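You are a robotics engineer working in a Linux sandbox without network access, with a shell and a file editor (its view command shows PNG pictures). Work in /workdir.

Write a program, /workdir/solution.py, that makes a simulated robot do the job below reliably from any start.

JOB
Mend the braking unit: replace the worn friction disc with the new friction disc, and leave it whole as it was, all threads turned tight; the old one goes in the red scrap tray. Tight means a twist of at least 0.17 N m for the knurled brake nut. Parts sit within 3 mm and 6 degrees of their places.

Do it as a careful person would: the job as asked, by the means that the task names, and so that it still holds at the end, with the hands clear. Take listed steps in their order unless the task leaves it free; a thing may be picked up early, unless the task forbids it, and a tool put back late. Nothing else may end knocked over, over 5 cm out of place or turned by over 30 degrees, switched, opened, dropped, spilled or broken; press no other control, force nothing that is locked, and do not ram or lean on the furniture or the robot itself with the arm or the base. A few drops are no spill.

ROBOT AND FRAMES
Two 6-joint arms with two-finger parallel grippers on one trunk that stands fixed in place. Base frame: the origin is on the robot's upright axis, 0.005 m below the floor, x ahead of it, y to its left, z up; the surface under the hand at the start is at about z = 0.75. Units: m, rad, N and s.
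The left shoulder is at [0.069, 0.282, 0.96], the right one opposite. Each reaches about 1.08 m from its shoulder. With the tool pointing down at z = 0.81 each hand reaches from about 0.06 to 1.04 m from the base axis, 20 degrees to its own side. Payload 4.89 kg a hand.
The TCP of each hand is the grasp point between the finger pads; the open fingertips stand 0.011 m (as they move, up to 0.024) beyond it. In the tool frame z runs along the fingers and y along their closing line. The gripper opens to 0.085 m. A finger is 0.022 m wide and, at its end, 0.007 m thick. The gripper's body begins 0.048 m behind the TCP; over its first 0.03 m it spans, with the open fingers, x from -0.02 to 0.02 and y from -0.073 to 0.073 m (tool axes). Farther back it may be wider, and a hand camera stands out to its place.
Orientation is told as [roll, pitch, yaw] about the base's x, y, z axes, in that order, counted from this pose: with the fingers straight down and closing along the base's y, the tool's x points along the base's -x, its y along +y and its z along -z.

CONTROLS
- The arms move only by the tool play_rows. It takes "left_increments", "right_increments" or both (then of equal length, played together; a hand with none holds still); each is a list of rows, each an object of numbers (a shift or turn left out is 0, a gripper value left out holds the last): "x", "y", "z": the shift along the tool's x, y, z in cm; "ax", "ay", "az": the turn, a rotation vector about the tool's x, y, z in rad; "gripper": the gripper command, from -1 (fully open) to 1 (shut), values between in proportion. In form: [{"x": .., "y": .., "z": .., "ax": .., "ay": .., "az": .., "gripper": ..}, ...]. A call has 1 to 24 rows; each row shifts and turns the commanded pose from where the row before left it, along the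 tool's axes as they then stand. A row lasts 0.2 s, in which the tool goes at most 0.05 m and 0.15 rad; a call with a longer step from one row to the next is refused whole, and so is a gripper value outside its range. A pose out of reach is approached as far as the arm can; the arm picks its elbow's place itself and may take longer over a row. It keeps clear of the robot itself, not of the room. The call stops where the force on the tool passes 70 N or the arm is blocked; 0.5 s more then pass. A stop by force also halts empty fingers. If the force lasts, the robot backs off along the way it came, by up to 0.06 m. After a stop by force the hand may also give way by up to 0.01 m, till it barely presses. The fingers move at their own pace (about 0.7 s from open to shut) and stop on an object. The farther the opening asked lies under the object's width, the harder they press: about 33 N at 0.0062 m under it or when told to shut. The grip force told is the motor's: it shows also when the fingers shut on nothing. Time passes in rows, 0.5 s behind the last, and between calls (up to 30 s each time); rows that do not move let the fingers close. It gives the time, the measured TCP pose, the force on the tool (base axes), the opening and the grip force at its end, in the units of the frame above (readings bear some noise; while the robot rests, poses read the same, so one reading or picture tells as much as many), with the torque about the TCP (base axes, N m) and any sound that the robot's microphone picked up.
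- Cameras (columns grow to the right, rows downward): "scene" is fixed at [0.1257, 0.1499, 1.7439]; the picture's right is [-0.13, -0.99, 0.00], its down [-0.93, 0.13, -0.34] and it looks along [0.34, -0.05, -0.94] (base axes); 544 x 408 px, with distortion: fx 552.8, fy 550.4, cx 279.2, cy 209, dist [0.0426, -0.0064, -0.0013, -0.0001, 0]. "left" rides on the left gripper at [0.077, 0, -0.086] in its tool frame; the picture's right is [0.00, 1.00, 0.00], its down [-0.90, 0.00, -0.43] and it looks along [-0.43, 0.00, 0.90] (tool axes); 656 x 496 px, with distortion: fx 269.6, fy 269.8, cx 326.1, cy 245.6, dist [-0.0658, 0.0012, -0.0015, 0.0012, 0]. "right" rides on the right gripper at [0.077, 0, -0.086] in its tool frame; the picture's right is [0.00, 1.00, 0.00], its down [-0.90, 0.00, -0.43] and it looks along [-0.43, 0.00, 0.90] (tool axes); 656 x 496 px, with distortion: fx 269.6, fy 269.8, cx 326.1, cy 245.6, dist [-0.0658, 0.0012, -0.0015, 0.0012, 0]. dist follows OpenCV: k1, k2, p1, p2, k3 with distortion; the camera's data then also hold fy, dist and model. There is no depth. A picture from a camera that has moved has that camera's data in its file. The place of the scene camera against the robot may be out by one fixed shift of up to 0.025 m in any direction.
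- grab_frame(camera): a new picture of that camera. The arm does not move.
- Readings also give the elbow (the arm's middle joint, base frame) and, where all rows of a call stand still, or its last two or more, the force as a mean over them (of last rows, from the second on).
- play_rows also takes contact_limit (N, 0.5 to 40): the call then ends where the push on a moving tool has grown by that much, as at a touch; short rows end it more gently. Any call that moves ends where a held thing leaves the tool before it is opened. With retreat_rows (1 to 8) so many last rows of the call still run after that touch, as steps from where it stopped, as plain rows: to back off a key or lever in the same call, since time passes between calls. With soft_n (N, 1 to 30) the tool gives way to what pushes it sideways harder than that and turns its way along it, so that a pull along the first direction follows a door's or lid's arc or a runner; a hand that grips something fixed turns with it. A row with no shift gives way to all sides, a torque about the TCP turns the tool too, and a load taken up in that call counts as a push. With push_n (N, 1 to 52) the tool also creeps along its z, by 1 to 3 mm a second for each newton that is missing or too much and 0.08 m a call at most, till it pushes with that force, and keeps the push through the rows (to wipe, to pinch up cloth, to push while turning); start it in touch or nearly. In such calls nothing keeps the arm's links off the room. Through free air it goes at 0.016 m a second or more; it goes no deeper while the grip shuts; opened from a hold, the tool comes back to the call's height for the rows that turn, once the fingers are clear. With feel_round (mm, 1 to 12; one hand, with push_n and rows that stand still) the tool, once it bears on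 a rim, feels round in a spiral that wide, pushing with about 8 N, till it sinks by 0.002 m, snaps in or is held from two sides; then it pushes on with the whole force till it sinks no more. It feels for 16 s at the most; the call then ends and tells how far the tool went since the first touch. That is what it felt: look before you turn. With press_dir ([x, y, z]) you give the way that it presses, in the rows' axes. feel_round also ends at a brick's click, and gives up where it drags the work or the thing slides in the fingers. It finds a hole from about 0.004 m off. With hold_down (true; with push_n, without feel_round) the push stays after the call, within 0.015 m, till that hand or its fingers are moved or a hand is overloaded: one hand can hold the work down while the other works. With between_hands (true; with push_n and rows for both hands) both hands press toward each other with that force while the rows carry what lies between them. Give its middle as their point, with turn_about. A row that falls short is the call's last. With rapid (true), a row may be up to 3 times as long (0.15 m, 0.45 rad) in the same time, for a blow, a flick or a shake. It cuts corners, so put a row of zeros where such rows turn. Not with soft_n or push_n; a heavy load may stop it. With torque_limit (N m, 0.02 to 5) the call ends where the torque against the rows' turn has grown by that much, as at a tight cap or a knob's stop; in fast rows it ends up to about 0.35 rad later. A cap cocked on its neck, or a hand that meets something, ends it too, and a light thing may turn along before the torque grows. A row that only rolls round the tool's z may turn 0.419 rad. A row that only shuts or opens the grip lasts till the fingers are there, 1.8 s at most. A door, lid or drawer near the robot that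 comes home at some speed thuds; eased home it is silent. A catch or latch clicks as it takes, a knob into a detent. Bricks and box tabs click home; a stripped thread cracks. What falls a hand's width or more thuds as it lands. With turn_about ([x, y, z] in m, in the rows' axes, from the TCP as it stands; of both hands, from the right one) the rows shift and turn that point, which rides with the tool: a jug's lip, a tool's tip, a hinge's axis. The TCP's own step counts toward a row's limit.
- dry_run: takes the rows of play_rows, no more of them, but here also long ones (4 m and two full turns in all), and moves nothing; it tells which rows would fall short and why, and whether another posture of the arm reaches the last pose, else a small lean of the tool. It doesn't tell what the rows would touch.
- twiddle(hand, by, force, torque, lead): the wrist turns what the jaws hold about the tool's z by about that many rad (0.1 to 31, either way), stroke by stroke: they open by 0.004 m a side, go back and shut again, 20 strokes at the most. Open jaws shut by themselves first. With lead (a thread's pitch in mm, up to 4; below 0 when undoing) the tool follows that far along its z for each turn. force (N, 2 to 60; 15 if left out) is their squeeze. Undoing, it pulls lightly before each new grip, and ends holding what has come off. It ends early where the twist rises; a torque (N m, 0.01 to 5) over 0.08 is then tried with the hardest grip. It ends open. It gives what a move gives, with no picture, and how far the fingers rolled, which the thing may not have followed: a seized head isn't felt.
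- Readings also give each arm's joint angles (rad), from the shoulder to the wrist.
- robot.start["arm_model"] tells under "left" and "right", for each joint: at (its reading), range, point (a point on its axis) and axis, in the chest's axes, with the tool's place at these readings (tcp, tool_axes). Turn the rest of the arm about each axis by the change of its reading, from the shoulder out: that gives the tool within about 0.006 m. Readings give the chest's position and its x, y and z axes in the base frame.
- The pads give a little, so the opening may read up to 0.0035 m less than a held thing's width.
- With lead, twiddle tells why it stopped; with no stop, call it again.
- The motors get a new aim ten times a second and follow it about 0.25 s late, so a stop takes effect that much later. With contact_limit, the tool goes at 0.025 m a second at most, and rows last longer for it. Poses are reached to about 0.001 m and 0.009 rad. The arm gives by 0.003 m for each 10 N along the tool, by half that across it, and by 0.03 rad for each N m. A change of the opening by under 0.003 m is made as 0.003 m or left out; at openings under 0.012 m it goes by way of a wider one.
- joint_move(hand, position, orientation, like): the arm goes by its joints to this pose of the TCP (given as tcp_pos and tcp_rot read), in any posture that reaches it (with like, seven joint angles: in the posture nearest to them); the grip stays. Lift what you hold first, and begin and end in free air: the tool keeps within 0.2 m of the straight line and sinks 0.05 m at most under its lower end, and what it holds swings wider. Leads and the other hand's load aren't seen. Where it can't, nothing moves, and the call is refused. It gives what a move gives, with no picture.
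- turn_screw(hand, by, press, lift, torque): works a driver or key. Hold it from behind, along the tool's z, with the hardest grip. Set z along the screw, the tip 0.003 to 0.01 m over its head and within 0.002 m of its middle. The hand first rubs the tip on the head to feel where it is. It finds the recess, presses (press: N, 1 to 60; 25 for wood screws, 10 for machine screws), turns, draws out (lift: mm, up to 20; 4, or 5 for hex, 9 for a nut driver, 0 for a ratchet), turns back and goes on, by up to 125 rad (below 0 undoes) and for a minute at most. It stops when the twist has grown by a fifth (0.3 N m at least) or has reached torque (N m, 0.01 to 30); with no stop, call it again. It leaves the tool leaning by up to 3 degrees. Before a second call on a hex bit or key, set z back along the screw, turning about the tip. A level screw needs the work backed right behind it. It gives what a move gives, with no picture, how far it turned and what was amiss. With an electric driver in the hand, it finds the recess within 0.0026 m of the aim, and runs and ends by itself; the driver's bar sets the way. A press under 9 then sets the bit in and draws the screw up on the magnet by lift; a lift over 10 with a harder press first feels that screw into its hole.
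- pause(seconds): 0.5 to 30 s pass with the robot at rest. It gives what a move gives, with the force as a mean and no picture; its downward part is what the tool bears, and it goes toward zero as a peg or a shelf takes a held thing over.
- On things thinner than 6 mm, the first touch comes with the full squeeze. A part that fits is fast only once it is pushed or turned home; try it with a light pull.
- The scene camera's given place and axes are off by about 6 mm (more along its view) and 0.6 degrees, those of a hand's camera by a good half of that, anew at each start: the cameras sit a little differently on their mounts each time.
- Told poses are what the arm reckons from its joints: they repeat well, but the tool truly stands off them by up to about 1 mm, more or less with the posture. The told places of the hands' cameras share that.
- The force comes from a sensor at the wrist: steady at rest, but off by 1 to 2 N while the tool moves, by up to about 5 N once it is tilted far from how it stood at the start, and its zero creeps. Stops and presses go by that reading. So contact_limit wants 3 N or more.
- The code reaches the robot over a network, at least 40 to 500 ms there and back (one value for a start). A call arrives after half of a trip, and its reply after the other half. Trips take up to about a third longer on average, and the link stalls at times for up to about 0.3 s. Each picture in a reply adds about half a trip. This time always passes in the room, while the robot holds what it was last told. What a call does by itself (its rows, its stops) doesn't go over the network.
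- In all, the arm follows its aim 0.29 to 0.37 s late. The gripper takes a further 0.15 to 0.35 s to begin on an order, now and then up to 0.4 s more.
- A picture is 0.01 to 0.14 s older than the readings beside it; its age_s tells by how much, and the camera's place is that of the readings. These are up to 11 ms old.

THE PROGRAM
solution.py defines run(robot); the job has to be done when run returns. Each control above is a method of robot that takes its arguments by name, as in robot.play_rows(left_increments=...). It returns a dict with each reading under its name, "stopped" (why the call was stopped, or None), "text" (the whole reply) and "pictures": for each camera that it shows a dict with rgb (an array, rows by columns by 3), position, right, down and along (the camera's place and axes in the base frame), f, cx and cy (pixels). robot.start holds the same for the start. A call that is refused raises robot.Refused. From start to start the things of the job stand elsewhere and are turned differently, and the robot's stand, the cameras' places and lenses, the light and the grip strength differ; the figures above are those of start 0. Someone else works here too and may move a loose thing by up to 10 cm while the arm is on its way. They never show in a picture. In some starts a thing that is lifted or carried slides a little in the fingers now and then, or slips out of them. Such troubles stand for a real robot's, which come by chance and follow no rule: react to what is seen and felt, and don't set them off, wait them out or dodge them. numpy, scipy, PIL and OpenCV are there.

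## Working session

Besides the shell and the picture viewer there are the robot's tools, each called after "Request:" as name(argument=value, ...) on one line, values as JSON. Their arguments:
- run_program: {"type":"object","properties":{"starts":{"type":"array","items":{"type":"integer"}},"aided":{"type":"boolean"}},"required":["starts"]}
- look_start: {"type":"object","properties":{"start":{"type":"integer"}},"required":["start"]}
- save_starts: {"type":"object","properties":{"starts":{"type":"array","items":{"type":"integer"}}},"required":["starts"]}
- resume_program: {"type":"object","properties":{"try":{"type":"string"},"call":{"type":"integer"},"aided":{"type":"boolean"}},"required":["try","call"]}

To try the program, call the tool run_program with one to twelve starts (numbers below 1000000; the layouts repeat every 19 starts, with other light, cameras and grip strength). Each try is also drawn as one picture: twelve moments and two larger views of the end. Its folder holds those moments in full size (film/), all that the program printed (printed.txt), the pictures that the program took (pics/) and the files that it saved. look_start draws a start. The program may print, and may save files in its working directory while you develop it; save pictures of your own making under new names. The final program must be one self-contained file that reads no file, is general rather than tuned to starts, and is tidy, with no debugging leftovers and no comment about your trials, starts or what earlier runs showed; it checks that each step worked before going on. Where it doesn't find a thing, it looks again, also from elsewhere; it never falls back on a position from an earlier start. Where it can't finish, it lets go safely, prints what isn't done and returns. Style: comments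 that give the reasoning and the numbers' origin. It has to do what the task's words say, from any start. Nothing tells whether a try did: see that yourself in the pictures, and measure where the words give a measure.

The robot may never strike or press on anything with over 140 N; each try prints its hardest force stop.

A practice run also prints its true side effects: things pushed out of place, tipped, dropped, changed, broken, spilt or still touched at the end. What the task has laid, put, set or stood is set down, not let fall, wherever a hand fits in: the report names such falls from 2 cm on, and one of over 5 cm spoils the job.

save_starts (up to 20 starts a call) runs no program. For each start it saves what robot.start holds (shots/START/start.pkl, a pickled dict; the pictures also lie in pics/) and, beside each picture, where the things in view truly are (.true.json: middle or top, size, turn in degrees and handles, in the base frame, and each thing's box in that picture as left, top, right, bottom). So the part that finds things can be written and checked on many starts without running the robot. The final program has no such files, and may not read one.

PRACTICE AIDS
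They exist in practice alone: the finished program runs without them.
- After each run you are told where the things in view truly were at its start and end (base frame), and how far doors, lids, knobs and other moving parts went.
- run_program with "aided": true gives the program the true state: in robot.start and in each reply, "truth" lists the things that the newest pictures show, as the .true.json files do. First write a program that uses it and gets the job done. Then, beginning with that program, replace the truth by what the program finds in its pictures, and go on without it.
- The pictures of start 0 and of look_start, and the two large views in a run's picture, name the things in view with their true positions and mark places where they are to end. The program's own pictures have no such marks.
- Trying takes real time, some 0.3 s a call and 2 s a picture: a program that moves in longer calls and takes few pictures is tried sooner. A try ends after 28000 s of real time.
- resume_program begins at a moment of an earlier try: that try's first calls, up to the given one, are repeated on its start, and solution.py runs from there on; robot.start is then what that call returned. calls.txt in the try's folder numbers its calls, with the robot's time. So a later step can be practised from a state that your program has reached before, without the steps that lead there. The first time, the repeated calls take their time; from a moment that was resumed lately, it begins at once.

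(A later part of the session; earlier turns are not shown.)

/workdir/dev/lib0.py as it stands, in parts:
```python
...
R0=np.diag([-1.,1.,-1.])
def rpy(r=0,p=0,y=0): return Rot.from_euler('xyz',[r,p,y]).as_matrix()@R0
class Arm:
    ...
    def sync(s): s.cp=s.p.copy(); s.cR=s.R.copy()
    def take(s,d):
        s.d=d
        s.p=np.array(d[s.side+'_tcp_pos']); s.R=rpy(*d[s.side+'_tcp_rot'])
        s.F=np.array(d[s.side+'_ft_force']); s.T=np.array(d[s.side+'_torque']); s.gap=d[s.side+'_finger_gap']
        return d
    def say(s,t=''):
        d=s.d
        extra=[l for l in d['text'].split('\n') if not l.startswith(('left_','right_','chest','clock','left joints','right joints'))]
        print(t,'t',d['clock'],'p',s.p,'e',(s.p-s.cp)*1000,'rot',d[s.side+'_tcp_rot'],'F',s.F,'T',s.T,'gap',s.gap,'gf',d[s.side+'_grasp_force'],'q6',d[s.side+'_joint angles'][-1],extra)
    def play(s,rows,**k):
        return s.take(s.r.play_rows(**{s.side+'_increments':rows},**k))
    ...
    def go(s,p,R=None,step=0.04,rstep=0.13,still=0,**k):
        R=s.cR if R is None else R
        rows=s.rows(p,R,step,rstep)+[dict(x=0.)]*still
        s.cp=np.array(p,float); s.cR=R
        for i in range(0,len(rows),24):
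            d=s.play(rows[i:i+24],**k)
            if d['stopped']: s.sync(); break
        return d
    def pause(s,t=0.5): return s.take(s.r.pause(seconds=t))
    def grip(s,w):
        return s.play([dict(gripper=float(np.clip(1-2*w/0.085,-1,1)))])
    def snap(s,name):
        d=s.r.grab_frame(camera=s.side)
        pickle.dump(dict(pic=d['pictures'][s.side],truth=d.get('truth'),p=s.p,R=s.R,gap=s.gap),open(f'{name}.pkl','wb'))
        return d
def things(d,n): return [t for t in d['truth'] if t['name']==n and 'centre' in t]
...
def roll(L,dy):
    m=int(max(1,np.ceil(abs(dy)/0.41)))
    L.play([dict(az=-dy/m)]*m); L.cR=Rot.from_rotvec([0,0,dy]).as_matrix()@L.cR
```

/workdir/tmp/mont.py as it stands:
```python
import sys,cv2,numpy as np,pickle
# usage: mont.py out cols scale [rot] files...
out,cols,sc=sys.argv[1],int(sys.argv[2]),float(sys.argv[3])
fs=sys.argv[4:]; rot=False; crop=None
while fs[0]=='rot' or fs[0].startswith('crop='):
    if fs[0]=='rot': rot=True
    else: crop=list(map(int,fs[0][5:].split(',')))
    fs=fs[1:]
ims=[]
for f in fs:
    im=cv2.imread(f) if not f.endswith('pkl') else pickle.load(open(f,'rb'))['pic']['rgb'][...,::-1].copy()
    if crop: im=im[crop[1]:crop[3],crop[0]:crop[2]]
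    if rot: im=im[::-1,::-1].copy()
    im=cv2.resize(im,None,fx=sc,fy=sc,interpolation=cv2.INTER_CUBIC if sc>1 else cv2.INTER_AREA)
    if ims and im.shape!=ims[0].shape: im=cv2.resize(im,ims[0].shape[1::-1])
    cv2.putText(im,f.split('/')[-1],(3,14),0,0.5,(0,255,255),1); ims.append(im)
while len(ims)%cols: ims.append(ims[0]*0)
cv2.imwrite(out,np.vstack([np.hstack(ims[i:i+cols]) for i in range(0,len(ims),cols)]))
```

View /workdir/tmp/a.png

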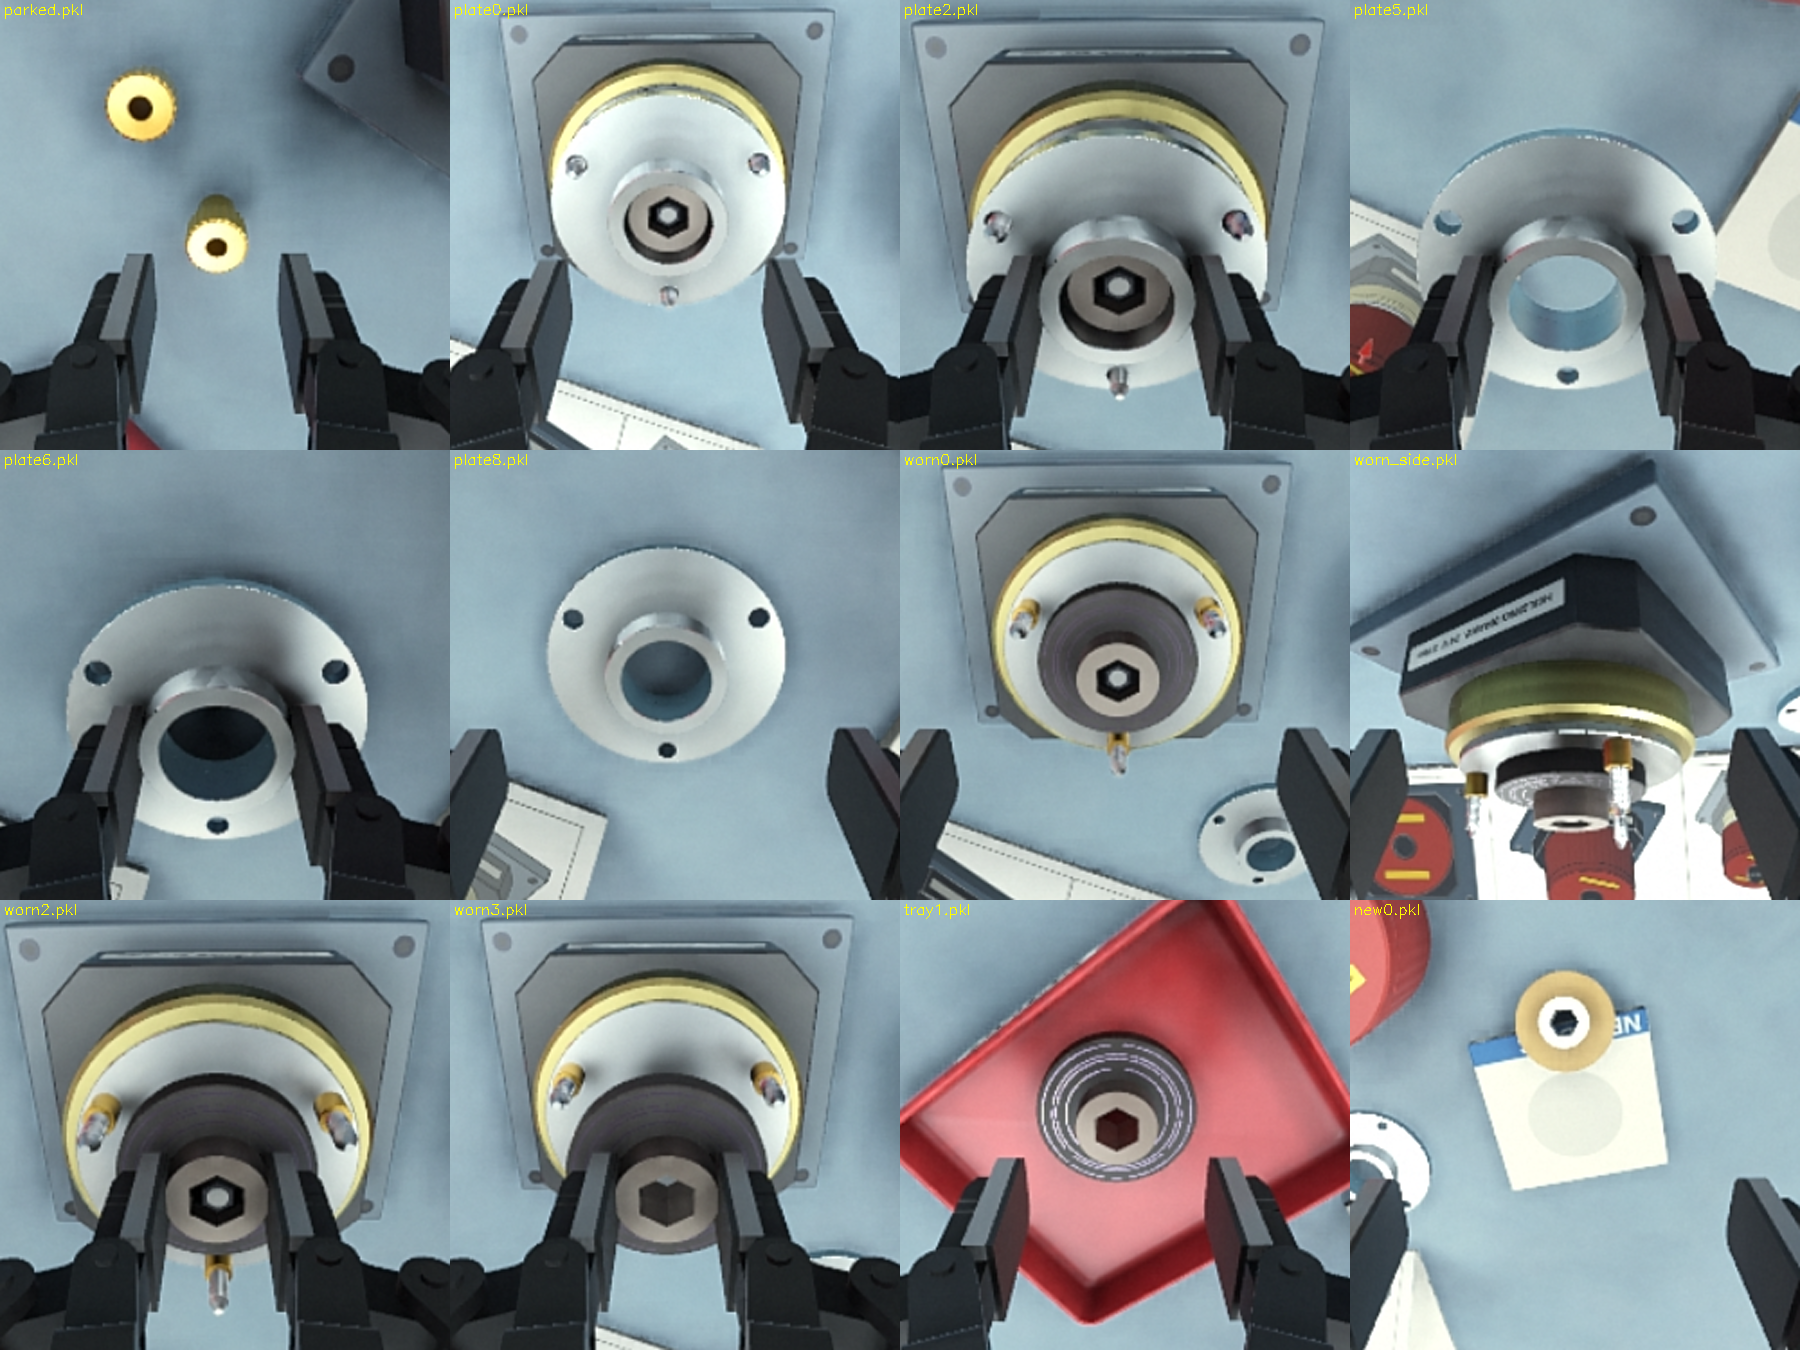

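View /workdir/tmp/b.png

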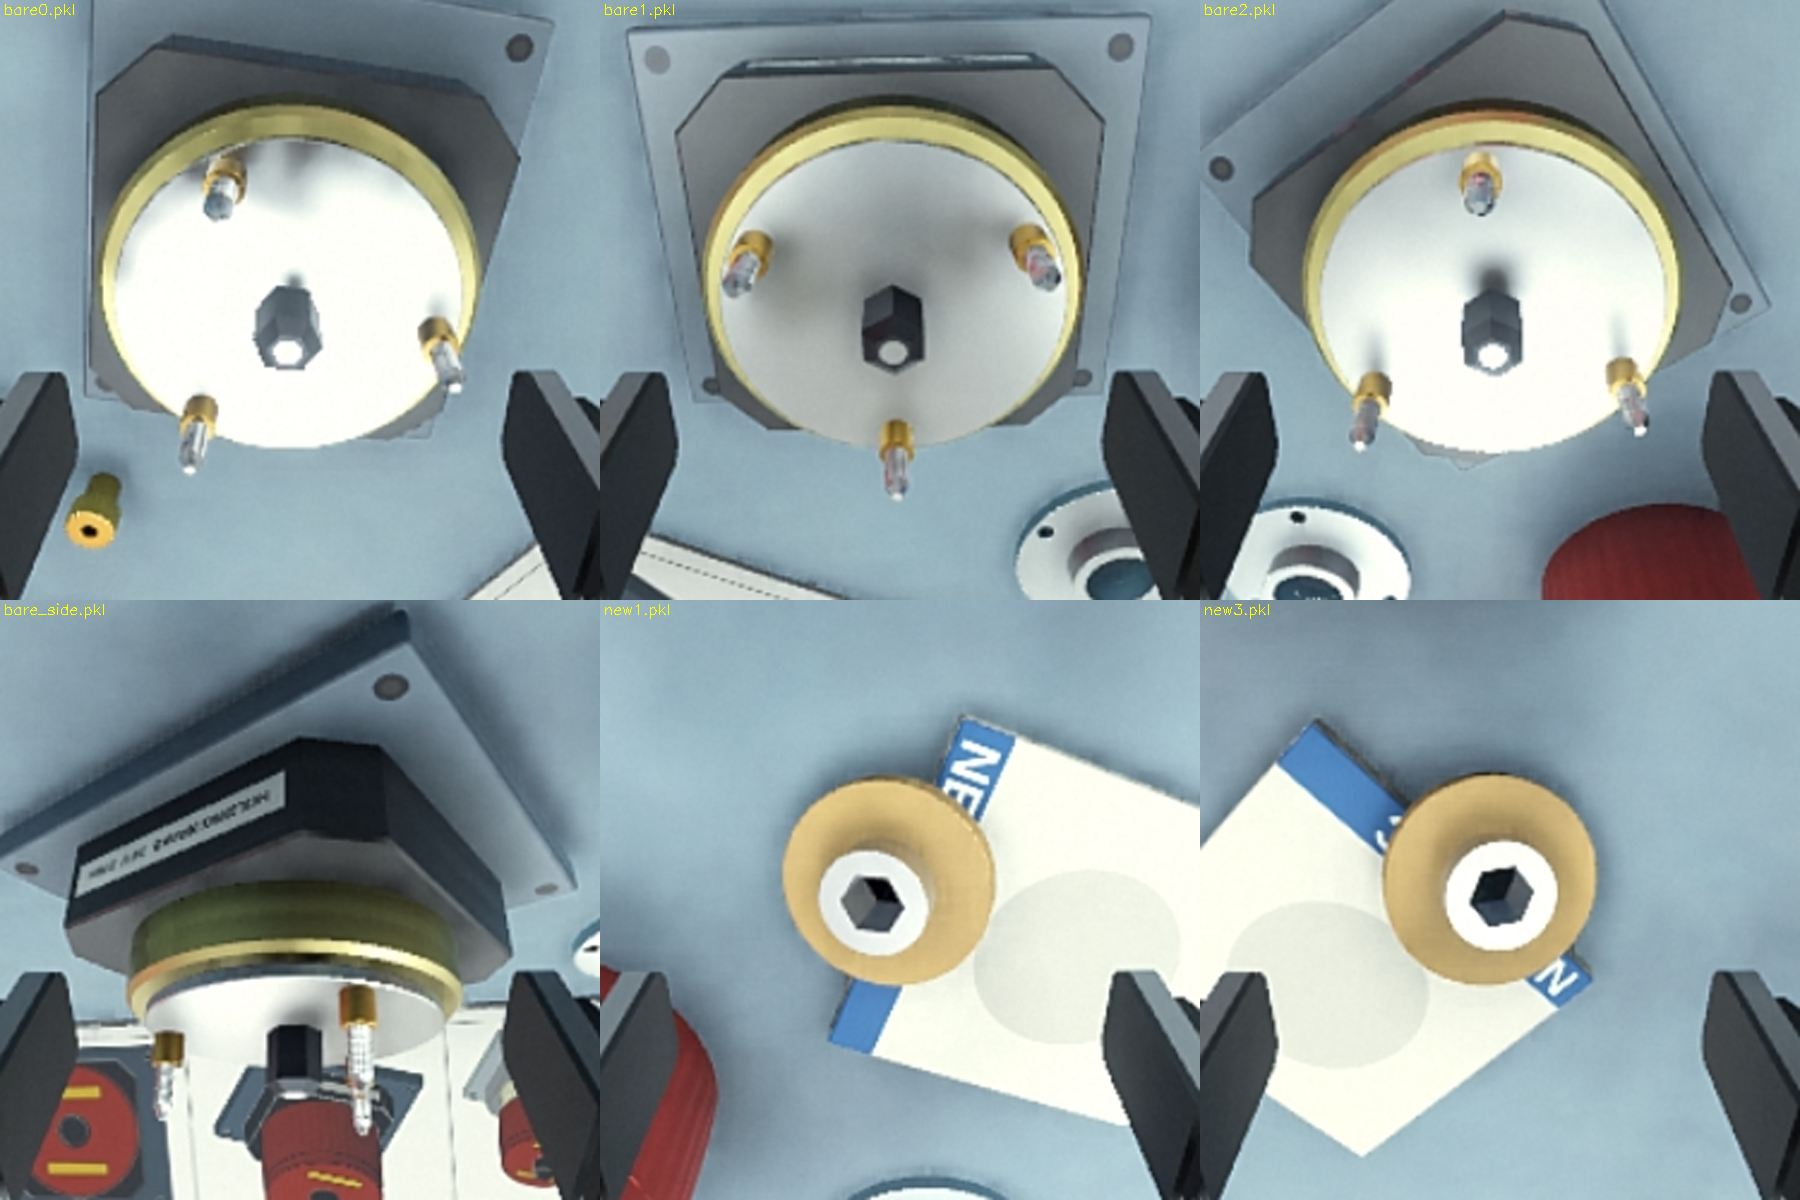

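```bash
cd /workdir; tail -1 runs/006_start0/calls.txt; sed -i "s/,'q6',d\[s.side+'_joint angles'\]\[-1\],extra)/,'q6',d[s.side+'_joint angles'][-1],[e[:75] for e in extra])/" dev/lib0.py; cat > dev/e6.py <<'E'
def run(robot):
    T0=time.time()
    L=Arm(robot,'left')
    def tn(name,w='knurled brake nut'):
        d=L.snap(name); print('   ',name,round(time.time()-T0),[(t['centre'],t['yaw'],t['tilt']) for t in things(d,w)]); return d
    Rz=lambda a: Rot.from_rotvec([0,0,np.radians(a)]).as_matrix()
    c=np.array([0.4534,0.1404]); tz=0.75
    N='new friction disc'
    D=Rot.from_rotvec(np.cross([0,0,1],[-0.978,-0.208,0])*np.radians(16)).as_matrix()@Rz(122)
    R=D@Rz(90-180)@R0; top=np.array([0.424,0.449,0.767])+D[:,2]*0.01
    L.grip(0.042); L.go(top+D[:,2]*0.04,R,still=3); L.sync(); L.go(top+D[:,2]*0.014,R,still=1); L.grip(0); L.say('grip'); tn('nd0',N)
    L.go(L.cp+[0,0,0.13]); L.go([*c,L.cp[2]],Rz(35)@R0,still=3); L.sync(); tn('nd1',N)
    L.go([*c,tz+0.125],Rz(35)@R0,still=2); tn('nd2',N)
    L.go([*c,tz+0.095],step=0.002,contact_limit=5); L.say('ins'); tn('nd3',N)
    L.grip(0.042); L.go(L.cp+[0,0,0.04],still=2); tn('nd4',N)
    P='pressure plate'; ps=[0.5305,0.31]
    L.grip(0.056); L.go([*ps,tz+0.15],Rz(35)@R0); L.go([*ps,tz+0.06],still=3); L.sync(); L.go([*ps,tz+0.03],Rz(35)@R0); L.grip(0); L.say('grip'); tn('p0',P)
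    L.go([*ps,tz+0.15]); L.go([*c,tz+0.15],still=3); L.sync(); L.go([*c,tz+0.126],Rz(35)@R0,still=2); tn('p1',P)
    L.go([*c,tz+0.1],step=0.002,contact_limit=6); L.say('ins'); tn('p2',P)
    L.grip(0.056); L.go(L.cp+[0,0,0.045],still=2); tn('p3',P)
    for k,(ns,a) in enumerate([([0.382,-0.001],35),([0.431,-0.002],155)]):
        n=c+0.037*np.array([np.cos(np.radians(a)),np.sin(np.radians(a))])
        L.grip(0.032); L.go([*ns,tz+0.15],rpy(0,0,-0.3)); L.go([*ns,tz+0.07],still=3); L.sync(); L.go([*ns,tz+0.039],rpy(0,0,-0.3)); L.grip(0); L.say('grip'); tn(f'n{k}0')
        L.go([*ns,tz+0.17]); L.go([*n,tz+0.17]); roll(L,2.8-L.d['left_joint angles'][-1]); L.pause(); L.sync()
        R=rpy(0,0,L.d['left_tcp_rot'][2])
        off=np.array([0.0015,0])*k
        L.go([*(n+off),tz+0.134],R,still=1); tn(f'n{k}1')
        L.go([*(n+off),tz+0.12],step=0.002,contact_limit=4); L.say('ins'); tn(f'n{k}2')
        L.cR=R; L.cp[:2]=n+off; L.go([*n,L.cp[2]-0.001]); L.say('press')
        for s in range(9):
            d=L.play([dict(az=0.4,z=0.09/14)]*14,rapid=True,torque_limit=0.08) if s<6 else L.play([dict(az=0.14,z=0.002)]*24,torque_limit=0.06)
            L.say(f'stroke{s}')
            if s in (0,1,5): tn(f'n{k}s{s}')
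            if d['stopped']: break
            L.grip(0.03); roll(L,2.8-L.d['left_joint angles'][-1]); L.grip(0)
        tn(f'n{k}3')
        if k==0:
            for i in range(14):
                L.play([dict(az=0.025)]+[dict(x=0.)]*3); L.say('tight')
                if L.T[2]>0.23: break
            L.pause(1); L.say('hold'); L.grip(0.03)
        else:
            L.take(robot.twiddle(hand='left',by=1.5,force=30,torque=0.23,lead=1.0)); L.say('tw'); print(L.d['text'][-300:])
        tn(f'n{k}4'); L.pause(); L.sync(); L.go(L.cp+[0,0,0.04]); roll(L,0.3-L.d['left_joint angles'][-1])
E
cat dev/lib0.py dev/e6.py > solution.py
```

```text
216 402.1 s grab_frame
```

Request:
resume_program(try="006_start0", call=216, aided=true)

```text
start 0: the program ran to its end; ended at 670 s after 151 calls; force stops 0; side effects: none; picture: runs/007_start0/film.png
truly, at the start (base frame, m): braking unit middle [0.454, 0.14, 0.795], turned -55.0 degrees; new friction disc middle [0.424, 0.449, 0.767], turned 122.0 degrees; red brake cover middle [0.454, 0.14, 0.839], turned -55.0 degrees; red scrap tray top [0.586, -0.145, 0.754], turned -82.0 degrees; brake leaflet middle [0.73, 0.137, 0.883], turned -82.0 degrees; spares board middle [0.483, 0.454, 0.754], turned -78.0 degrees; red scrap tray middle [0.586, -0.145, 0.763], turned -82.0 degrees
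truly, at the end (base frame, m): braking unit middle [0.453, 0.128, 0.795], turned -57.0 degrees; new friction disc middle [0.594, 0.061, 0.76], turned 39.0 degrees; pressure plate middle [0.595, 0.06, 0.768], turned -100.0 degrees; knurled brake nut middle [0.609, 0.248, 0.765], turned -170.0 degrees; knurled brake nut middle [0.338, 0.244, 0.76], turned -156.0 degrees; knurled brake nut middle [0.48, 0.0, 0.763], turned -169.0 degrees; red brake cover middle [0.375, 0.32, 0.796], turned -56.0 degrees; worn friction disc middle [0.453, 0.129, 0.826], turned -57.0 degrees; red scrap tray top [0.586, -0.145, 0.754], turned -82.0 degrees; brake leaflet middle [0.73, 0.137, 0.883], turned -82.0 degrees; red scrap tray middle [0.586, -0.145, 0.763], turned -82.0 degrees
.0193 gf 32.8 q6 2.801 []
    n12 192 [([0.609, 0.248, 0.765], -170.0, 116), ([0.421, 0.156, 0.845], 38.0, 0), ([0.48, 0.0, 0.763], -169.0, 0)]
press t 607.8 p [0.42   0.1568 0.8692] e [0.1334 0.7631 0.2   ] rot [-0.002, 0.0, 2.475] F [0.1 0.  0. ] T [0.   0.01 0.02] gap 0.0193 gf 33.2 q6 2.803 []
stroke0 t 611.4 p [0.4201 0.1564 0.8677] e [ 0.2334  0.3631 -1.3   ] rot [0.0, 0.0, -3.126] F [0.  0.4 0.1] T [-0.05  0.    0.  ] gap 0.0193 gf 33.1 q6 -2.8 []
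    n1s0 198 [([0.609, 0.248, 0.765], -170.0, 116), ([0.42, 0.156, 0.842], 77.0, 0), ([0.48, 0.0, 0.763], -169.0, 0)]
stroke1 t 621.6 p [0.42   0.1564 0.8662] e [ 0.1334  0.3631 -2.8   ] rot [0.0, -0.002, -3.129] F [0.4 0.3 0.4] T [-0.05  0.05 -0.01] gap 0.0 gf 26.8 q6 -2.803 []
    n1s1 205 [([0.609, 0.248, 0.765], -170.0, 116), ([0.338, 0.244, 0.76], -156.0, 90), ([0.48, 0.0, 0.763], -169.0, 0)]
stroke2 t 632.0 p [0.4202 0.1559 0.8647] e [ 0.3334 -0.1369 -4.3   ] rot [0.003, 0.005, -3.126] F [ 0.6 -0.2  0.2] T [ 0.03  0.07 -0.01] gap 0.0 gf 26.2 q6 -2.8 []
stroke3 t 642.1 p [0.4198 0.156  0.8635] e [-0.0666 -0.0369 -5.5   ] rot [0.004, 0.0, -3.126] F [ 0.1 -0.1  0.7] T [ 0.03  0.02 -0.01] gap 0.0 gf 26.9 q6 -2.8 []
stroke4 t 653.0 p [0.4197 0.1561 0.8622] e [-0.1666  0.0631 -6.8   ] rot [0.006, 0.002, -3.133] F [ 0.3  0.  -0.5] T [ 0.    0.03 -0.02] gap 0.0 gf 26.9 q6 -2.806 []
stroke5 t 663.0 p [0.4229 0.1566 0.8626] e [ 3.0334  0.5631 -6.4   ] rot [0.009, -0.007, -1.239] F [ 1.2 -0.8 -0.7] T [0.11 0.16 0.01] gap 0.0 gf 26.7 q6 -0.916 ['stopped in row 11 (left hand): the torque grew by the amount asked; the com']
    n1s5 231 [([0.609, 0.248, 0.765], -170.0, 116), ([0.338, 0.244, 0.76], -156.0, 90), ([0.48, 0.0, 0.763], -169.0, 0)]
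    n13 232 [([0.609, 0.248, 0.765], -170.0, 116), ([0.338, 0.244, 0.76], -156.0, 90), ([0.48, 0.0, 0.763], -169.0, 0)]
tw t 665.8 p [0.4226 0.1566 0.8624] e [ 2.7334  0.5631 -6.6   ] rot [0.009, -0.006, -1.232] F [ 0.2 -0.4  0. ] T [ 0.06  0.02 -0.01] gap 0.0 gf 26.6 q6 -0.908 ['fingers rolled: 0.0', 'strokes: 0', 'stopped: the jaws are shut, and hold nothing']
_force: 0.0
right_joint angles: [-1.042, -0.349, 0.0, 1.838, 1.489, 1.571, -1.042]
right_elbow: [-0.0071, -0.2909, 1.3589]
chest position: [0.0001, 0.0, 0.9601]
chest axes: [[1.0, 0.0, 0.0], [0.0, 1.0, 0.0], [0.0, 0.0, 1.0]]
fingers rolled: 0.0
strokes: 0
stopped: the jaws are shut, and hold nothing
    n14 234 [([0.609, 0.248, 0.765], -170.0, 116), ([0.338, 0.244, 0.76], -156.0, 90), ([0.48, 0.0, 0.763], -169.0, 0)]
```

```bash
cd /workdir; cat runs/007_start0/printed.txt | sed 's/ e \[[^]]*\]//' | cut -c1-190 | head -60
```

```text
grip t 409.9 p [0.4178 0.4474 0.7901] rot [-0.1, -0.263, 0.565] F [1.1 0.  0.3] T [0.01 0.17 0.  ] gap 0.0275 gf 33.2 q6 0.04 []
    nd0 7 [([0.424, 0.449, 0.767], 122.0, 16)]
    nd1 13 [([0.452, 0.14, 0.898], 126.0, 0)]
    nd2 15 [([0.453, 0.14, 0.851], 126.0, 1)]
ins t 418.4 p [0.4534 0.1402 0.8693] rot [0.0, 0.0, 0.607] F [0.2 0.2 0.6] T [-0.01  0.    0.  ] gap 0.0275 gf 33.0 q6 0.944 ['stopped in row 5 (left hand): the force on the tool changed by 
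    nd3 18 [([0.453, 0.139, 0.846], 126.0, 0)]
    nd4 21 [([0.453, 0.139, 0.846], 126.0, 0)]
grip t 429.9 p [0.5304 0.3101 0.7797] rot [0.0, 0.002, 0.609] F [ 0.3 -0.4  0.9] T [ 0.01  0.06 -0.02] gap 0.0419 gf 33.5 q6 0.557 []
    p0 27 [([0.531, 0.31, 0.759], -55.0, 0)]
    p1 32 [([0.454, 0.14, 0.855], -55.0, 0)]
ins t 436.8 p [0.4536 0.1403 0.8746] rot [-0.003, -0.005, 0.609] F [ 0.1  0.  -1.4] T [-0.03  0.03  0.01] gap 0.0419 gf 32.3 q6 0.946 ['stopped in row 4 (left hand): the force on the tool ch
    p2 36 [([0.454, 0.14, 0.854], -55.0, 0)]
    p3 39 [([0.454, 0.14, 0.854], -55.0, 0)]
grip t 447.8 p [ 0.3823 -0.0012  0.7886] rot [-0.002, 0.002, -0.3] F [0.4 0.  1. ] T [0.03 0.07 0.  ] gap 0.02 gf 32.5 q6 0.36 []
    n00 44 [([0.381, -0.001, 0.763], -131.0, 0), ([0.431, -0.002, 0.763], -121.0, 0)]
    n01 55 [([0.486, 0.161, 0.86], 38.0, 0), ([0.431, -0.002, 0.763], -121.0, 0), ([0.48, 0.0, 0.763], -169.0, 0)]
ins t 457.4 p [0.4844 0.162  0.8861] rot [-0.002, 0.002, 2.529] F [ 0.4 -0.4  2.6] T [ 0.07  0.05 -0.01] gap 0.0196 gf 32.9 q6 2.803 ['stopped in row 3 (left hand): the force on the tool cha
    n02 59 [([0.486, 0.161, 0.861], 38.0, 0), ([0.431, -0.002, 0.763], -121.0, 0), ([0.48, 0.0, 0.763], -169.0, 0)]
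press t 458.5 p [0.4841 0.1621 0.8866] rot [-0.002, 0.004, 2.531] F [ 1.7 -0.1  2.6] T [0.03 0.   0.  ] gap 0.0196 gf 32.7 q6 2.803 []
stroke0 t 463.3 p [0.4847 0.1615 0.8853] rot [0.007, 0.005, -3.073] F [ 2.2 -0.8  5.9] T [-0.1  -0.07  0.04] gap 0.0193 gf 32.8 q6 -2.801 []
    n0s0 79 [([0.486, 0.161, 0.861], 77.0, 0), ([0.431, -0.002, 0.763], -121.0, 0), ([0.48, 0.0, 0.763], -169.0, 0)]
stroke1 t 474.6 p [0.4838 0.1613 0.8823] rot [-0.004, 0.004, -3.065] F [-0.1 -0.6 -0.6] T [ 0.08 -0.02  0.01] gap 0.0 gf 27.1 q6 -2.787 []
    n0s1 94 [([0.609, 0.248, 0.765], -170.0, 116), ([0.431, -0.002, 0.763], -121.0, 0), ([0.48, 0.0, 0.763], -169.0, 0)]
stroke2 t 485.2 p [0.4838 0.1612 0.8804] rot [0.004, 0.004, -3.079] F [-0.8 -0.5 -0.2] T [ 0.08 -0.12 -0.01] gap 0.0 gf 26.4 q6 -2.805 []
stroke3 t 495.6 p [0.484  0.1613 0.8794] rot [0.002, -0.001, -3.074] F [-0.2  0.  -0.1] T [ 0.   -0.04  0.02] gap 0.0 gf 26.6 q6 -2.801 []
stroke4 t 506.9 p [0.4841 0.1617 0.8778] rot [0.0, 0.002, -3.077] F [ 0.8 -0.1 -0.1] T [0.02 0.11 0.  ] gap 0.0 gf 26.5 q6 -2.803 []
stroke5 t 517.5 p [0.4836 0.1617 0.8761] rot [0.002, 0.0, -3.082] F [-0.3  0.3  0. ] T [-0.04 -0.04  0.02] gap 0.0 gf 26.8 q6 -2.81 []
    n0s5 124 [([0.609, 0.248, 0.765], -170.0, 116), ([0.431, -0.002, 0.763], -121.0, 0), ([0.48, 0.0, 0.763], -169.0, 0)]
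stroke6 t 530.7 p [0.4835 0.1617 0.876 ] rot [0.0, 0.0, -0.832] F [0.5 0.8 0.2] T [-0.11  0.08 -0.01] gap 0.0 gf 26.4 q6 -0.559 []
stroke7 t 541.7 p [0.4835 0.1617 0.8764] rot [0.0, -0.007, -0.831] F [0.6 0.5 0.3] T [-0.05  0.09  0.  ] gap 0.0 gf 25.9 q6 -0.557 []
stroke8 t 553.1 p [0.4839 0.1617 0.8761] rot [-0.002, -0.002, -0.842] F [ 0.1  0.9 -0.8] T [-0.12  0.02 -0.01] gap 0.0 gf 26.0 q6 -0.567 []
    n03 152 [([0.609, 0.248, 0.765], -170.0, 116), ([0.431, -0.002, 0.763], -121.0, 0), ([0.48, 0.0, 0.763], -169.0, 0)]
tight t 560.3 p [0.4838 0.1619 0.876 ] rot [0.0, 0.0, 2.505] F [0.6 0.  0.1] T [ 0.02  0.08 -0.01] gap 0.0 gf 26.7 q6 2.779 []
tight t 561.9 p [0.4838 0.1619 0.8759] rot [0.0, 0.0, 2.478] F [ 0.   0.3 -0.8] T [-0.03  0.    0.01] gap 0.0 gf 26.3 q6 2.752 []
tight t 563.4 p [0.4838 0.1619 0.8759] rot [0.0, 0.0, 2.451] F [-0.1 -0.3 -0.8] T [ 0.04 -0.03  0.02] gap 0.0 gf 26.2 q6 2.724 []
tight t 565.0 p [0.4838 0.1619 0.8759] rot [0.0, 0.0, 2.428] F [ 0.8 -0.7 -0.4] T [0.1  0.1  0.01] gap 0.0 gf 26.6 q6 2.7 []
tight t 566.6 p [0.4838 0.1619 0.8759] rot [0.0, 0.0, 2.407] F [1.  0.4 0.1] T [-0.05  0.13 -0.01] gap 0.0 gf 26.6 q6 2.679 []
tight t 568.1 p [0.4838 0.1619 0.8759] rot [0.0, 0.0, 2.381] F [ 0.8  0.2 -0.3] T [-0.01  0.09 -0.01] gap 0.0 gf 26.0 q6 2.653 []
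tight t 569.7 p [0.4838 0.1619 0.8759] rot [0.0, 0.0, 2.355] F [-0.1  0.9  0.1] T [-0.12 -0.01  0.  ] gap 0.0 gf 26.2 q6 2.627 []
tight t 571.2 p [0.4838 0.1619 0.8759] rot [0.0, 0.0, 2.327] F [0.1 0.4 0.4] T [-0.06  0.01  0.  ] gap 0.0 gf 26.2 q6 2.599 []
tight t 572.8 p [0.4838 0.1619 0.8759] rot [0.0, 0.0, 2.309] F [ 0.   0.1 -0.2] T [-0.03 -0.02  0.  ] gap 0.0 gf 26.7 q6 2.581 []
tight t 574.4 p [0.4838 0.1619 0.8759] rot [0.002, 0.0, 2.281] F [ 1.1  0.2 -0.3] T [-0.02  0.17  0.  ] gap 0.0 gf 26.2 q6 2.553 []
tight t 576.0 p [0.4838 0.1619 0.8759] rot [0.002, 0.0, 2.254] F [0.8 0.6 0.2] T [-0.09  0.1   0.  ] gap 0.0 gf 26.2 q6 2.525 []
tight t 577.6 p [0.4838 0.1619 0.8759] rot [0.002, 0.0, 2.227] F [ 0.3  0.9 -0.5] T [-0.13  0.04  0.  ] gap 0.0 gf 26.8 q6 2.499 []
tight t 579.1 p [0.4838 0.1619 0.8759] rot [0.002, 0.0, 2.205] F [0.3 0.1 0.1] T [-0.01  0.02  0.  ] gap 0.0 gf 25.9 q6 2.477 []
tight t 580.7 p [0.4838 0.1619 0.8759] rot [0.002, 0.0, 2.177] F [ 0.9 -0.4  0.4] T [0.05 0.13 0.  ] gap 0.0 gf 26.5 q6 2.449 []
hold t 582.4 p [0.4838 0.1619 0.8759] rot [0.002, 0.0, 2.177] F [ 1.1 -0.1  0.2] T [0.01 0.16 0.01] gap 0.0 gf 26.4 q6 2.449 []
    n04 172 [([0.609, 0.248, 0.765], -170.0, 116), ([0.431, -0.002, 0.763], -121.0, 0), ([0.48, 0.0, 0.763], -169.0, 0)]
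grip t 596.2 p [ 0.4306 -0.0015  0.7886] rot [0.005, 0.002, -0.304] F [0.  0.6 0.5] T [-0.08  0.    0.  ] gap 0.0193 gf 32.6 q6 0.307 []
    n10 181 [([0.609, 0.248, 0.765], -170.0, 116), ([0.431, -0.002, 0.763], -122.0, 1), ([0.48, 0.0, 0.763], -169.0, 0)]
    n11 189 [([0.609, 0.248, 0.765], -170.0, 116), ([0.422, 0.156, 0.859], 38.0, 0), ([0.48, 0.0, 0.763], -169.0, 0)]
ins t 606.6 p [0.421  0.1565 0.8702] rot [-0.002, 0.0, 2.475] F [ 0.6  0.5 -0.9] T [-0.04  0.09 -0.01] gap 0.0193 gf 32.8 q6 2.801 []
    n12 192 [([0.609, 0.248, 0.765], -170.0, 116), ([0.421, 0.156, 0.845], 38.0, 0), ([0.48, 0.0, 0.763], -169.0, 0)]
press t 607.8 p [0.42   0.1568 0.8692] rot [-0.002, 0.0, 2.475] F [0.1 0.  0. ] T [0.   0.01 0.02] gap 0.0193 gf 33.2 q6 2.803 []
stroke0 t 611.4 p [0.4201 0.1564 0.8677] rot [0.0, 0.0, -3.126] F [0.  0.4 0.1] T [-0.05  0.    0.  ] gap 0.0193 gf 33.1 q6 -2.8 []
    n1s0 198 [([0.609, 0.248, 0.765], -170.0, 116), ([0.42, 0.156, 0.842], 77.0, 0), ([0.48, 0.0, 0.763], -169.0, 0)]
stroke1 t 621.6 p [0.42   0.1564 0.8662] rot [0.0, -0.002, -3.129] F [0.4 0.3 0.4] T [-0.05  0.05 -0.01] gap 0.0 gf 26.8 q6 -2.803 []
    n1s1 205 [([0.609, 0.248, 0.765], -170.0, 116), ([0.338, 0.244, 0.76], -156.0, 90), ([0.48, 0.0, 0.763], -169.0, 0)]
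stroke2 t 632.0 p [0.4202 0.1559 0.8647] rot [0.003, 0.005, -3.126] F [ 0.6 -0.2  0.2] T [ 0.03  0.07 -0.01] gap 0.0 gf 26.2 q6 -2.8 []
stroke3 t 642.1 p [0.4198 0.156  0.8635] rot [0.004, 0.0, -3.126] F [ 0.1 -0.1  0.7] T [ 0.03  0.02 -0.01] gap 0.0 gf 26.9 q6 -2.8 []
```

```bash
cd /workdir; R=runs/007_start0; ls $R/film; head -3 $R/calls.txt; sed -n 214,220p $R/calls.txt; python3 tmp/mont.py tmp/a.png 4 0.65 $R/film/0[0-3]* $R/nd1.pkl $R/nd4.pkl $R/p3.pkl $R/n12.pkl; python3 - <<'E'
import pickle
for n in ['nd0','nd1','nd2','nd4','p3','n01','n0s1','n11']:
    print(n,[(t['name'],t['centre']) for t in pickle.load(open(f'/workdir/runs/007_start0/{n}.pkl','rb'))['truth'] if 'disc' in t['name'] or 'unit' in t['name']])
E
```

```text
00_300s.png
01_315s.png
02_351s.png
03_371s.png
04_393s.png
05_437s.png
06_463s.png
07_518s.png
08_546s.png
09_576s.png
10_639s.png
11_670s.png
1 1.7 s play_rows
2 1.9 s grab_frame
3 3.9 s play_rows
214 398.8 s grab_frame
215 401.6 s play_rows
216 401.7 s grab_frame
217 402.9 s pause
218 404.5 s play_rows
219 406.6 s play_rows
220 407.8 s play_rows
nd0 [('braking unit', [0.453, 0.14, 0.795]), ('new friction disc', [0.424, 0.449, 0.767]), ('worn friction disc', [0.453, 0.141, 0.826])]
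nd1 [('braking unit', [0.453, 0.14, 0.795]), ('new friction disc', [0.452, 0.14, 0.898]), ('worn friction disc', [0.453, 0.141, 0.826])]
nd2 [('braking unit', [0.453, 0.14, 0.795]), ('new friction disc', [0.453, 0.14, 0.851]), ('worn friction disc', [0.453, 0.141, 0.826])]
nd4 [('braking unit', [0.453, 0.14, 0.795]), ('new friction disc', [0.453, 0.139, 0.846]), ('worn friction disc', [0.453, 0.141, 0.826])]
p3 [('braking unit', [0.453, 0.14, 0.795]), ('new friction disc', [0.453, 0.139, 0.846]), ('worn friction disc', [0.453, 0.141, 0.826])]
n01 [('braking unit', [0.453, 0.14, 0.795]), ('new friction disc', [0.455, 0.141, 0.849]), ('worn friction disc', [0.453, 0.14, 0.826])]
n0s1 [('braking unit', [0.453, 0.14, 0.795]), ('new friction disc', [0.45, 0.134, 0.846]), ('worn friction disc', [0.453, 0.14, 0.826])]
n11 [('braking unit', [0.453, 0.128, 0.795]), ('new friction disc', [0.594, 0.061, 0.76]), ('worn friction disc', [0.453, 0.129, 0.826])]
```

View /workdir/tmp/a.png

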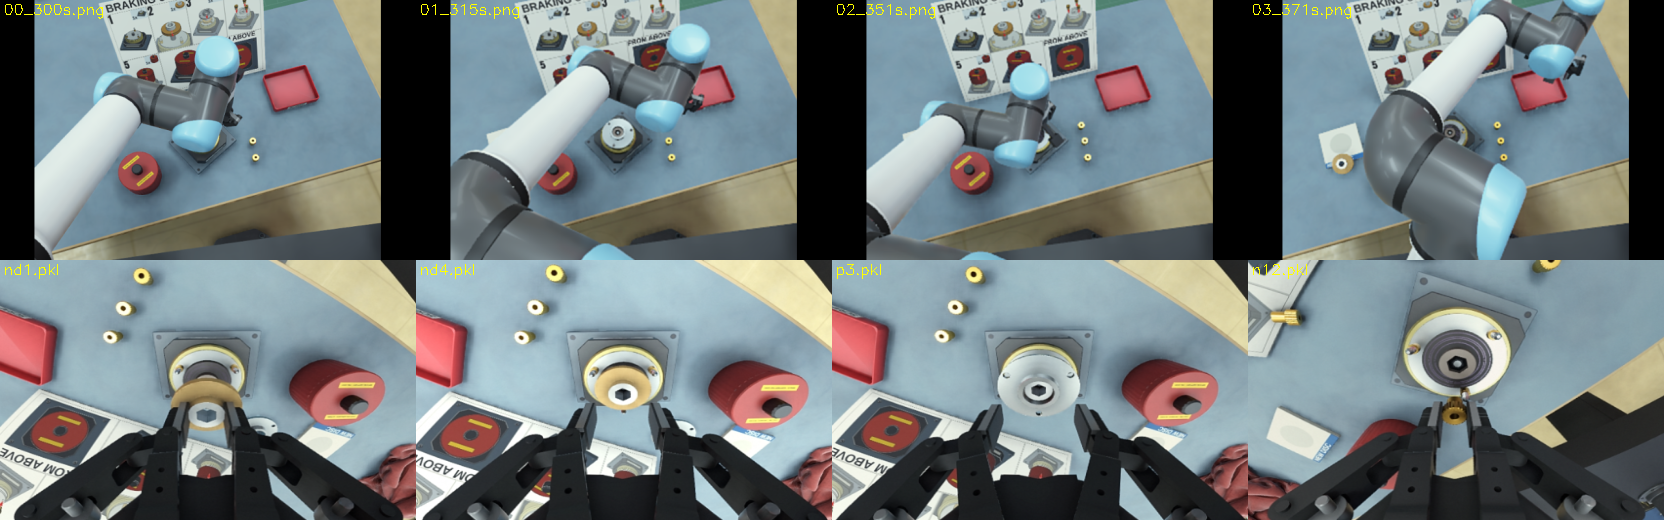

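```bash
cd /workdir; cat > dev/e7.py <<'E'
def run(robot):
    T0=time.time()
    L=Arm(robot,'left'); tz=0.75
    n=np.array([0.4567,0.104])
    def tn(name,w='knurled brake nut'):
        d=L.snap(name); print('   ',name,round(time.time()-T0),[(t['centre'],t['yaw'],t['tilt']) for t in things(d,w) if t['centre'][2]>0.8]); return d
    R=rpy(0,0,L.d['left_tcp_rot'][2]); L.say('start')
    for off in [[0.0025,0],[0,0.0015],[0,0]]:
        L.go([*(n+off),tz+0.134],R,still=2); L.sync(); L.go([*(n+off),tz+0.134],R)
        L.go([*(n+off),tz+0.12],step=0.002,contact_limit=4); L.say('ins'); tn(f'ins{off[0]}{off[1]}')
    L.cR=R; L.cp[:2]=n; L.go([*n,L.cp[2]-0.001]); L.say('press')
    for s in range(9):
        d=L.play([dict(az=0.4,z=0.09/14)]*14,rapid=True,torque_limit=0.08) if s<6 else L.play([dict(az=0.14,z=0.002)]*24,torque_limit=0.06)
        L.say(f'stroke{s}')
        if s in (0,1,5): tn(f's{s}')
        if d['stopped']: break
        L.grip(0.03); roll(L,2.8-L.d['left_joint angles'][-1]); L.grip(0)
    tn(f'n3')
    for i in range(16):
        L.play([dict(az=0.025)]+[dict(x=0.)]*3); print('tight',L.T[2],L.d['left_joint angles'][-1],L.F,L.gap)
        if L.T[2]>0.2: break
    L.pause(1); L.say('hold'); tn('n4'); L.grip(0.03); tn('n5')
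    L.take(robot.twiddle(hand='left',by=1.5,force=30,torque=0.25,lead=1.0)); L.say('tw'); print(L.d['text'][-200:]); tn('n6')
    L.grip(0)
    for i in range(25):
        d=L.play([dict(az=0.03)]+[dict(x=0.)]*3); print('over',L.T[2],L.d['left_joint angles'][-1],L.gap,d['text'].split('chest axes')[1][55:])
    tn('n7'); L.grip(0.03)
E
cat dev/lib0.py dev/e7.py > solution.py
```

```text
(no output)
```

Request:
resume_program(try="005_start0", call=136, aided=true)

```text
start 0: the program ran to its end; ended at 468 s after 93 calls; force stops 0; side effects: none; picture: runs/008_start0/film.png
truly, at the start (base frame, m): braking unit middle [0.454, 0.14, 0.795], turned -55.0 degrees; new friction disc middle [0.424, 0.449, 0.767], turned 122.0 degrees; red brake cover middle [0.454, 0.14, 0.839], turned -55.0 degrees; red scrap tray top [0.586, -0.145, 0.754], turned -82.0 degrees; brake leaflet middle [0.73, 0.137, 0.883], turned -82.0 degrees; spares board middle [0.483, 0.454, 0.754], turned -78.0 degrees; red scrap tray middle [0.586, -0.145, 0.763], turned -82.0 degrees
truly, at the end (base frame, m): braking unit middle [0.453, 0.141, 0.795], turned -55.0 degrees; pressure plate middle [0.454, 0.141, 0.834], turned -55.0 degrees; knurled brake nut middle [0.382, -0.001, 0.763], turned -131.0 degrees; knurled brake nut middle [0.431, -0.002, 0.763], turned -121.0 degrees; knurled brake nut middle [0.456, 0.104, 0.845], turned -22.0 degrees; red brake cover middle [0.375, 0.32, 0.796], turned -56.0 degrees; worn friction disc middle [0.453, 0.141, 0.826], turned -55.0 degrees; red scrap tray top [0.586, -0.145, 0.754], turned -82.0 degrees; brake leaflet middle [0.73, 0.137, 0.883], turned -82.0 degrees; red scrap tray middle [0.586, -0.145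, 0.763], turned -82.0 degrees; spares board middle [0.483, 0.454, 0.754], turned -78.0 degrees
4.   1.9] T [-0.08  0.08  0.02] gap 0.0196 gf 33.0 q6 -2.803 []
    s5 103 [([0.457, 0.104, 0.845], -136.0, 0)]
stroke6 t 388.9 p [0.4557 0.1039 0.8666] e [-1.  -0.1 -7.2] rot [0.003, -0.003, 0.81] F [-0.5 -0.4 -1. ] T [ 0.14 -0.04 -0.04] gap 0.02 gf 32.2 q6 1.22 ['stopped in row 13 (left hand): the torque grew by the amount asked; the com']
    n3 121 [([0.457, 0.104, 0.845], 132.0, 0)]
tight 0.07 1.199 [ 0.   0.1 -0.9] 0.02
tight 0.09 1.175 [-0.5 -0.2 -0.5] 0.02
tight 0.09 1.15 [ 0.9 -1.  -0.9] 0.02
tight 0.15 1.126 [ 0.3 -0.5 -0.6] 0.02
tight 0.18 1.105 [ 1.1 -0.5  0. ] 0.02
tight 0.13 1.079 [ 1.  -0.3  0.7] 0.02
tight 0.03 1.052 [ 0.7  0.  -0.2] 0.02
tight 0.03 1.026 [ 0.4 -0.8 -0.5] 0.02
tight 0.05 1.0 [ 1.  -0.3 -0.5] 0.02
tight 0.06 0.972 [-0.4  0.4 -0.2] 0.02
tight 0.01 0.948 [-0.3  0.   0.1] 0.02
tight 0.01 0.92 [ 0.5 -0.1  0. ] 0.02
tight 0.02 0.894 [ 0.7  0.  -0.2] 0.02
tight -0.01 0.869 [0.1 0.3 0.4] 0.02
tight -0.01 0.845 [ 0.2 -0.1  0.3] 0.02
tight -0.03 0.82 [ 0.5 -0.3 -0.3] 0.02
hold t 415.9 p [0.4555 0.1042 0.8666] e [-1.2  0.2 -7.2] rot [0.0, 0.0, 0.414] F [ 0.6  0.1 -0.3] T [-0.02  0.07 -0.02] gap 0.02 gf 32.1 q6 0.82 []
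    n4 187 [([0.457, 0.104, 0.845], 109.0, 0)]
    n5 189 [([0.457, 0.104, 0.845], 109.0, 0)]
tw t 425.4 p [0.4558 0.1049 0.8667] e [-0.9  0.9 -7.1] rot [0.002, 0.005, -1.086] F [ 0.4 -0.3 -0.1] T [0.06 0.06 0.01] gap 0.0295 gf 0.1 q6 -0.681 ['fingers rolled: 1.501', 'strokes: 2']
838, 1.489, 1.571, -1.042]
right_elbow: [-0.0071, -0.291, 1.3589]
chest position: [0.0001, 0.0, 0.9601]
chest axes: [[1.0, 0.0, 0.0], [0.0, 1.0, 0.0], [0.0, 0.0, 1.0]]
fingers rolled: 1.501
strokes: 2
    n6 202 [([0.456, 0.104, 0.845], 23.0, 0)]
over 0.02 -0.71 0.02 
over 0.02 -0.738 0.02 
over 0.01 -0.773 0.02 
over 0.0 -0.799 0.02 
over 0.02 -0.829 0.02 
over 0.01 -0.86 0.02 
over 0.0 -0.885 0.02 1.0]]
over -0.02 -0.922 0.02 1.0]]
over 0.01 -0.951 0.02 .0001, 1.0]]
over 0.01 -0.977 0.02 .0001, 1.0]]
over 0.02 -1.014 0.02 .0001, 1.0]]
over 0.01 -1.038 0.02 .0001, 1.0]]
over 0.02 -1.07 0.02 .0001, 1.0]]
over 0.01 -1.103 0.0196 .0001, 1.0]]
over 0.02 -1.126 0.0196 .0001, 1.0]]
over 0.02 -1.154 0.0196 .0001, 1.0]]
over -0.01 -1.19 0.0196 .0001, 1.0]]
over 0.01 -1.218 0.0196 .0001, 1.0]]
over 0.01 -1.251 0.0196 .0001, 1.0]]
over 0.01 -1.278 0.0196 1.0]]
over 0.01 -1.312 0.0196 1.0]]
over 0.02 -1.337 0.0196 1.0]]
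over 0.02 -1.37 0.0196 1.0]]
over 0.01 -1.398 0.0196 1.0]]
over 0.01 -1.433 0.0196 1.0]]
    n7 278 [([0.456, 0.104, 0.845], -22.0, 0)]
```

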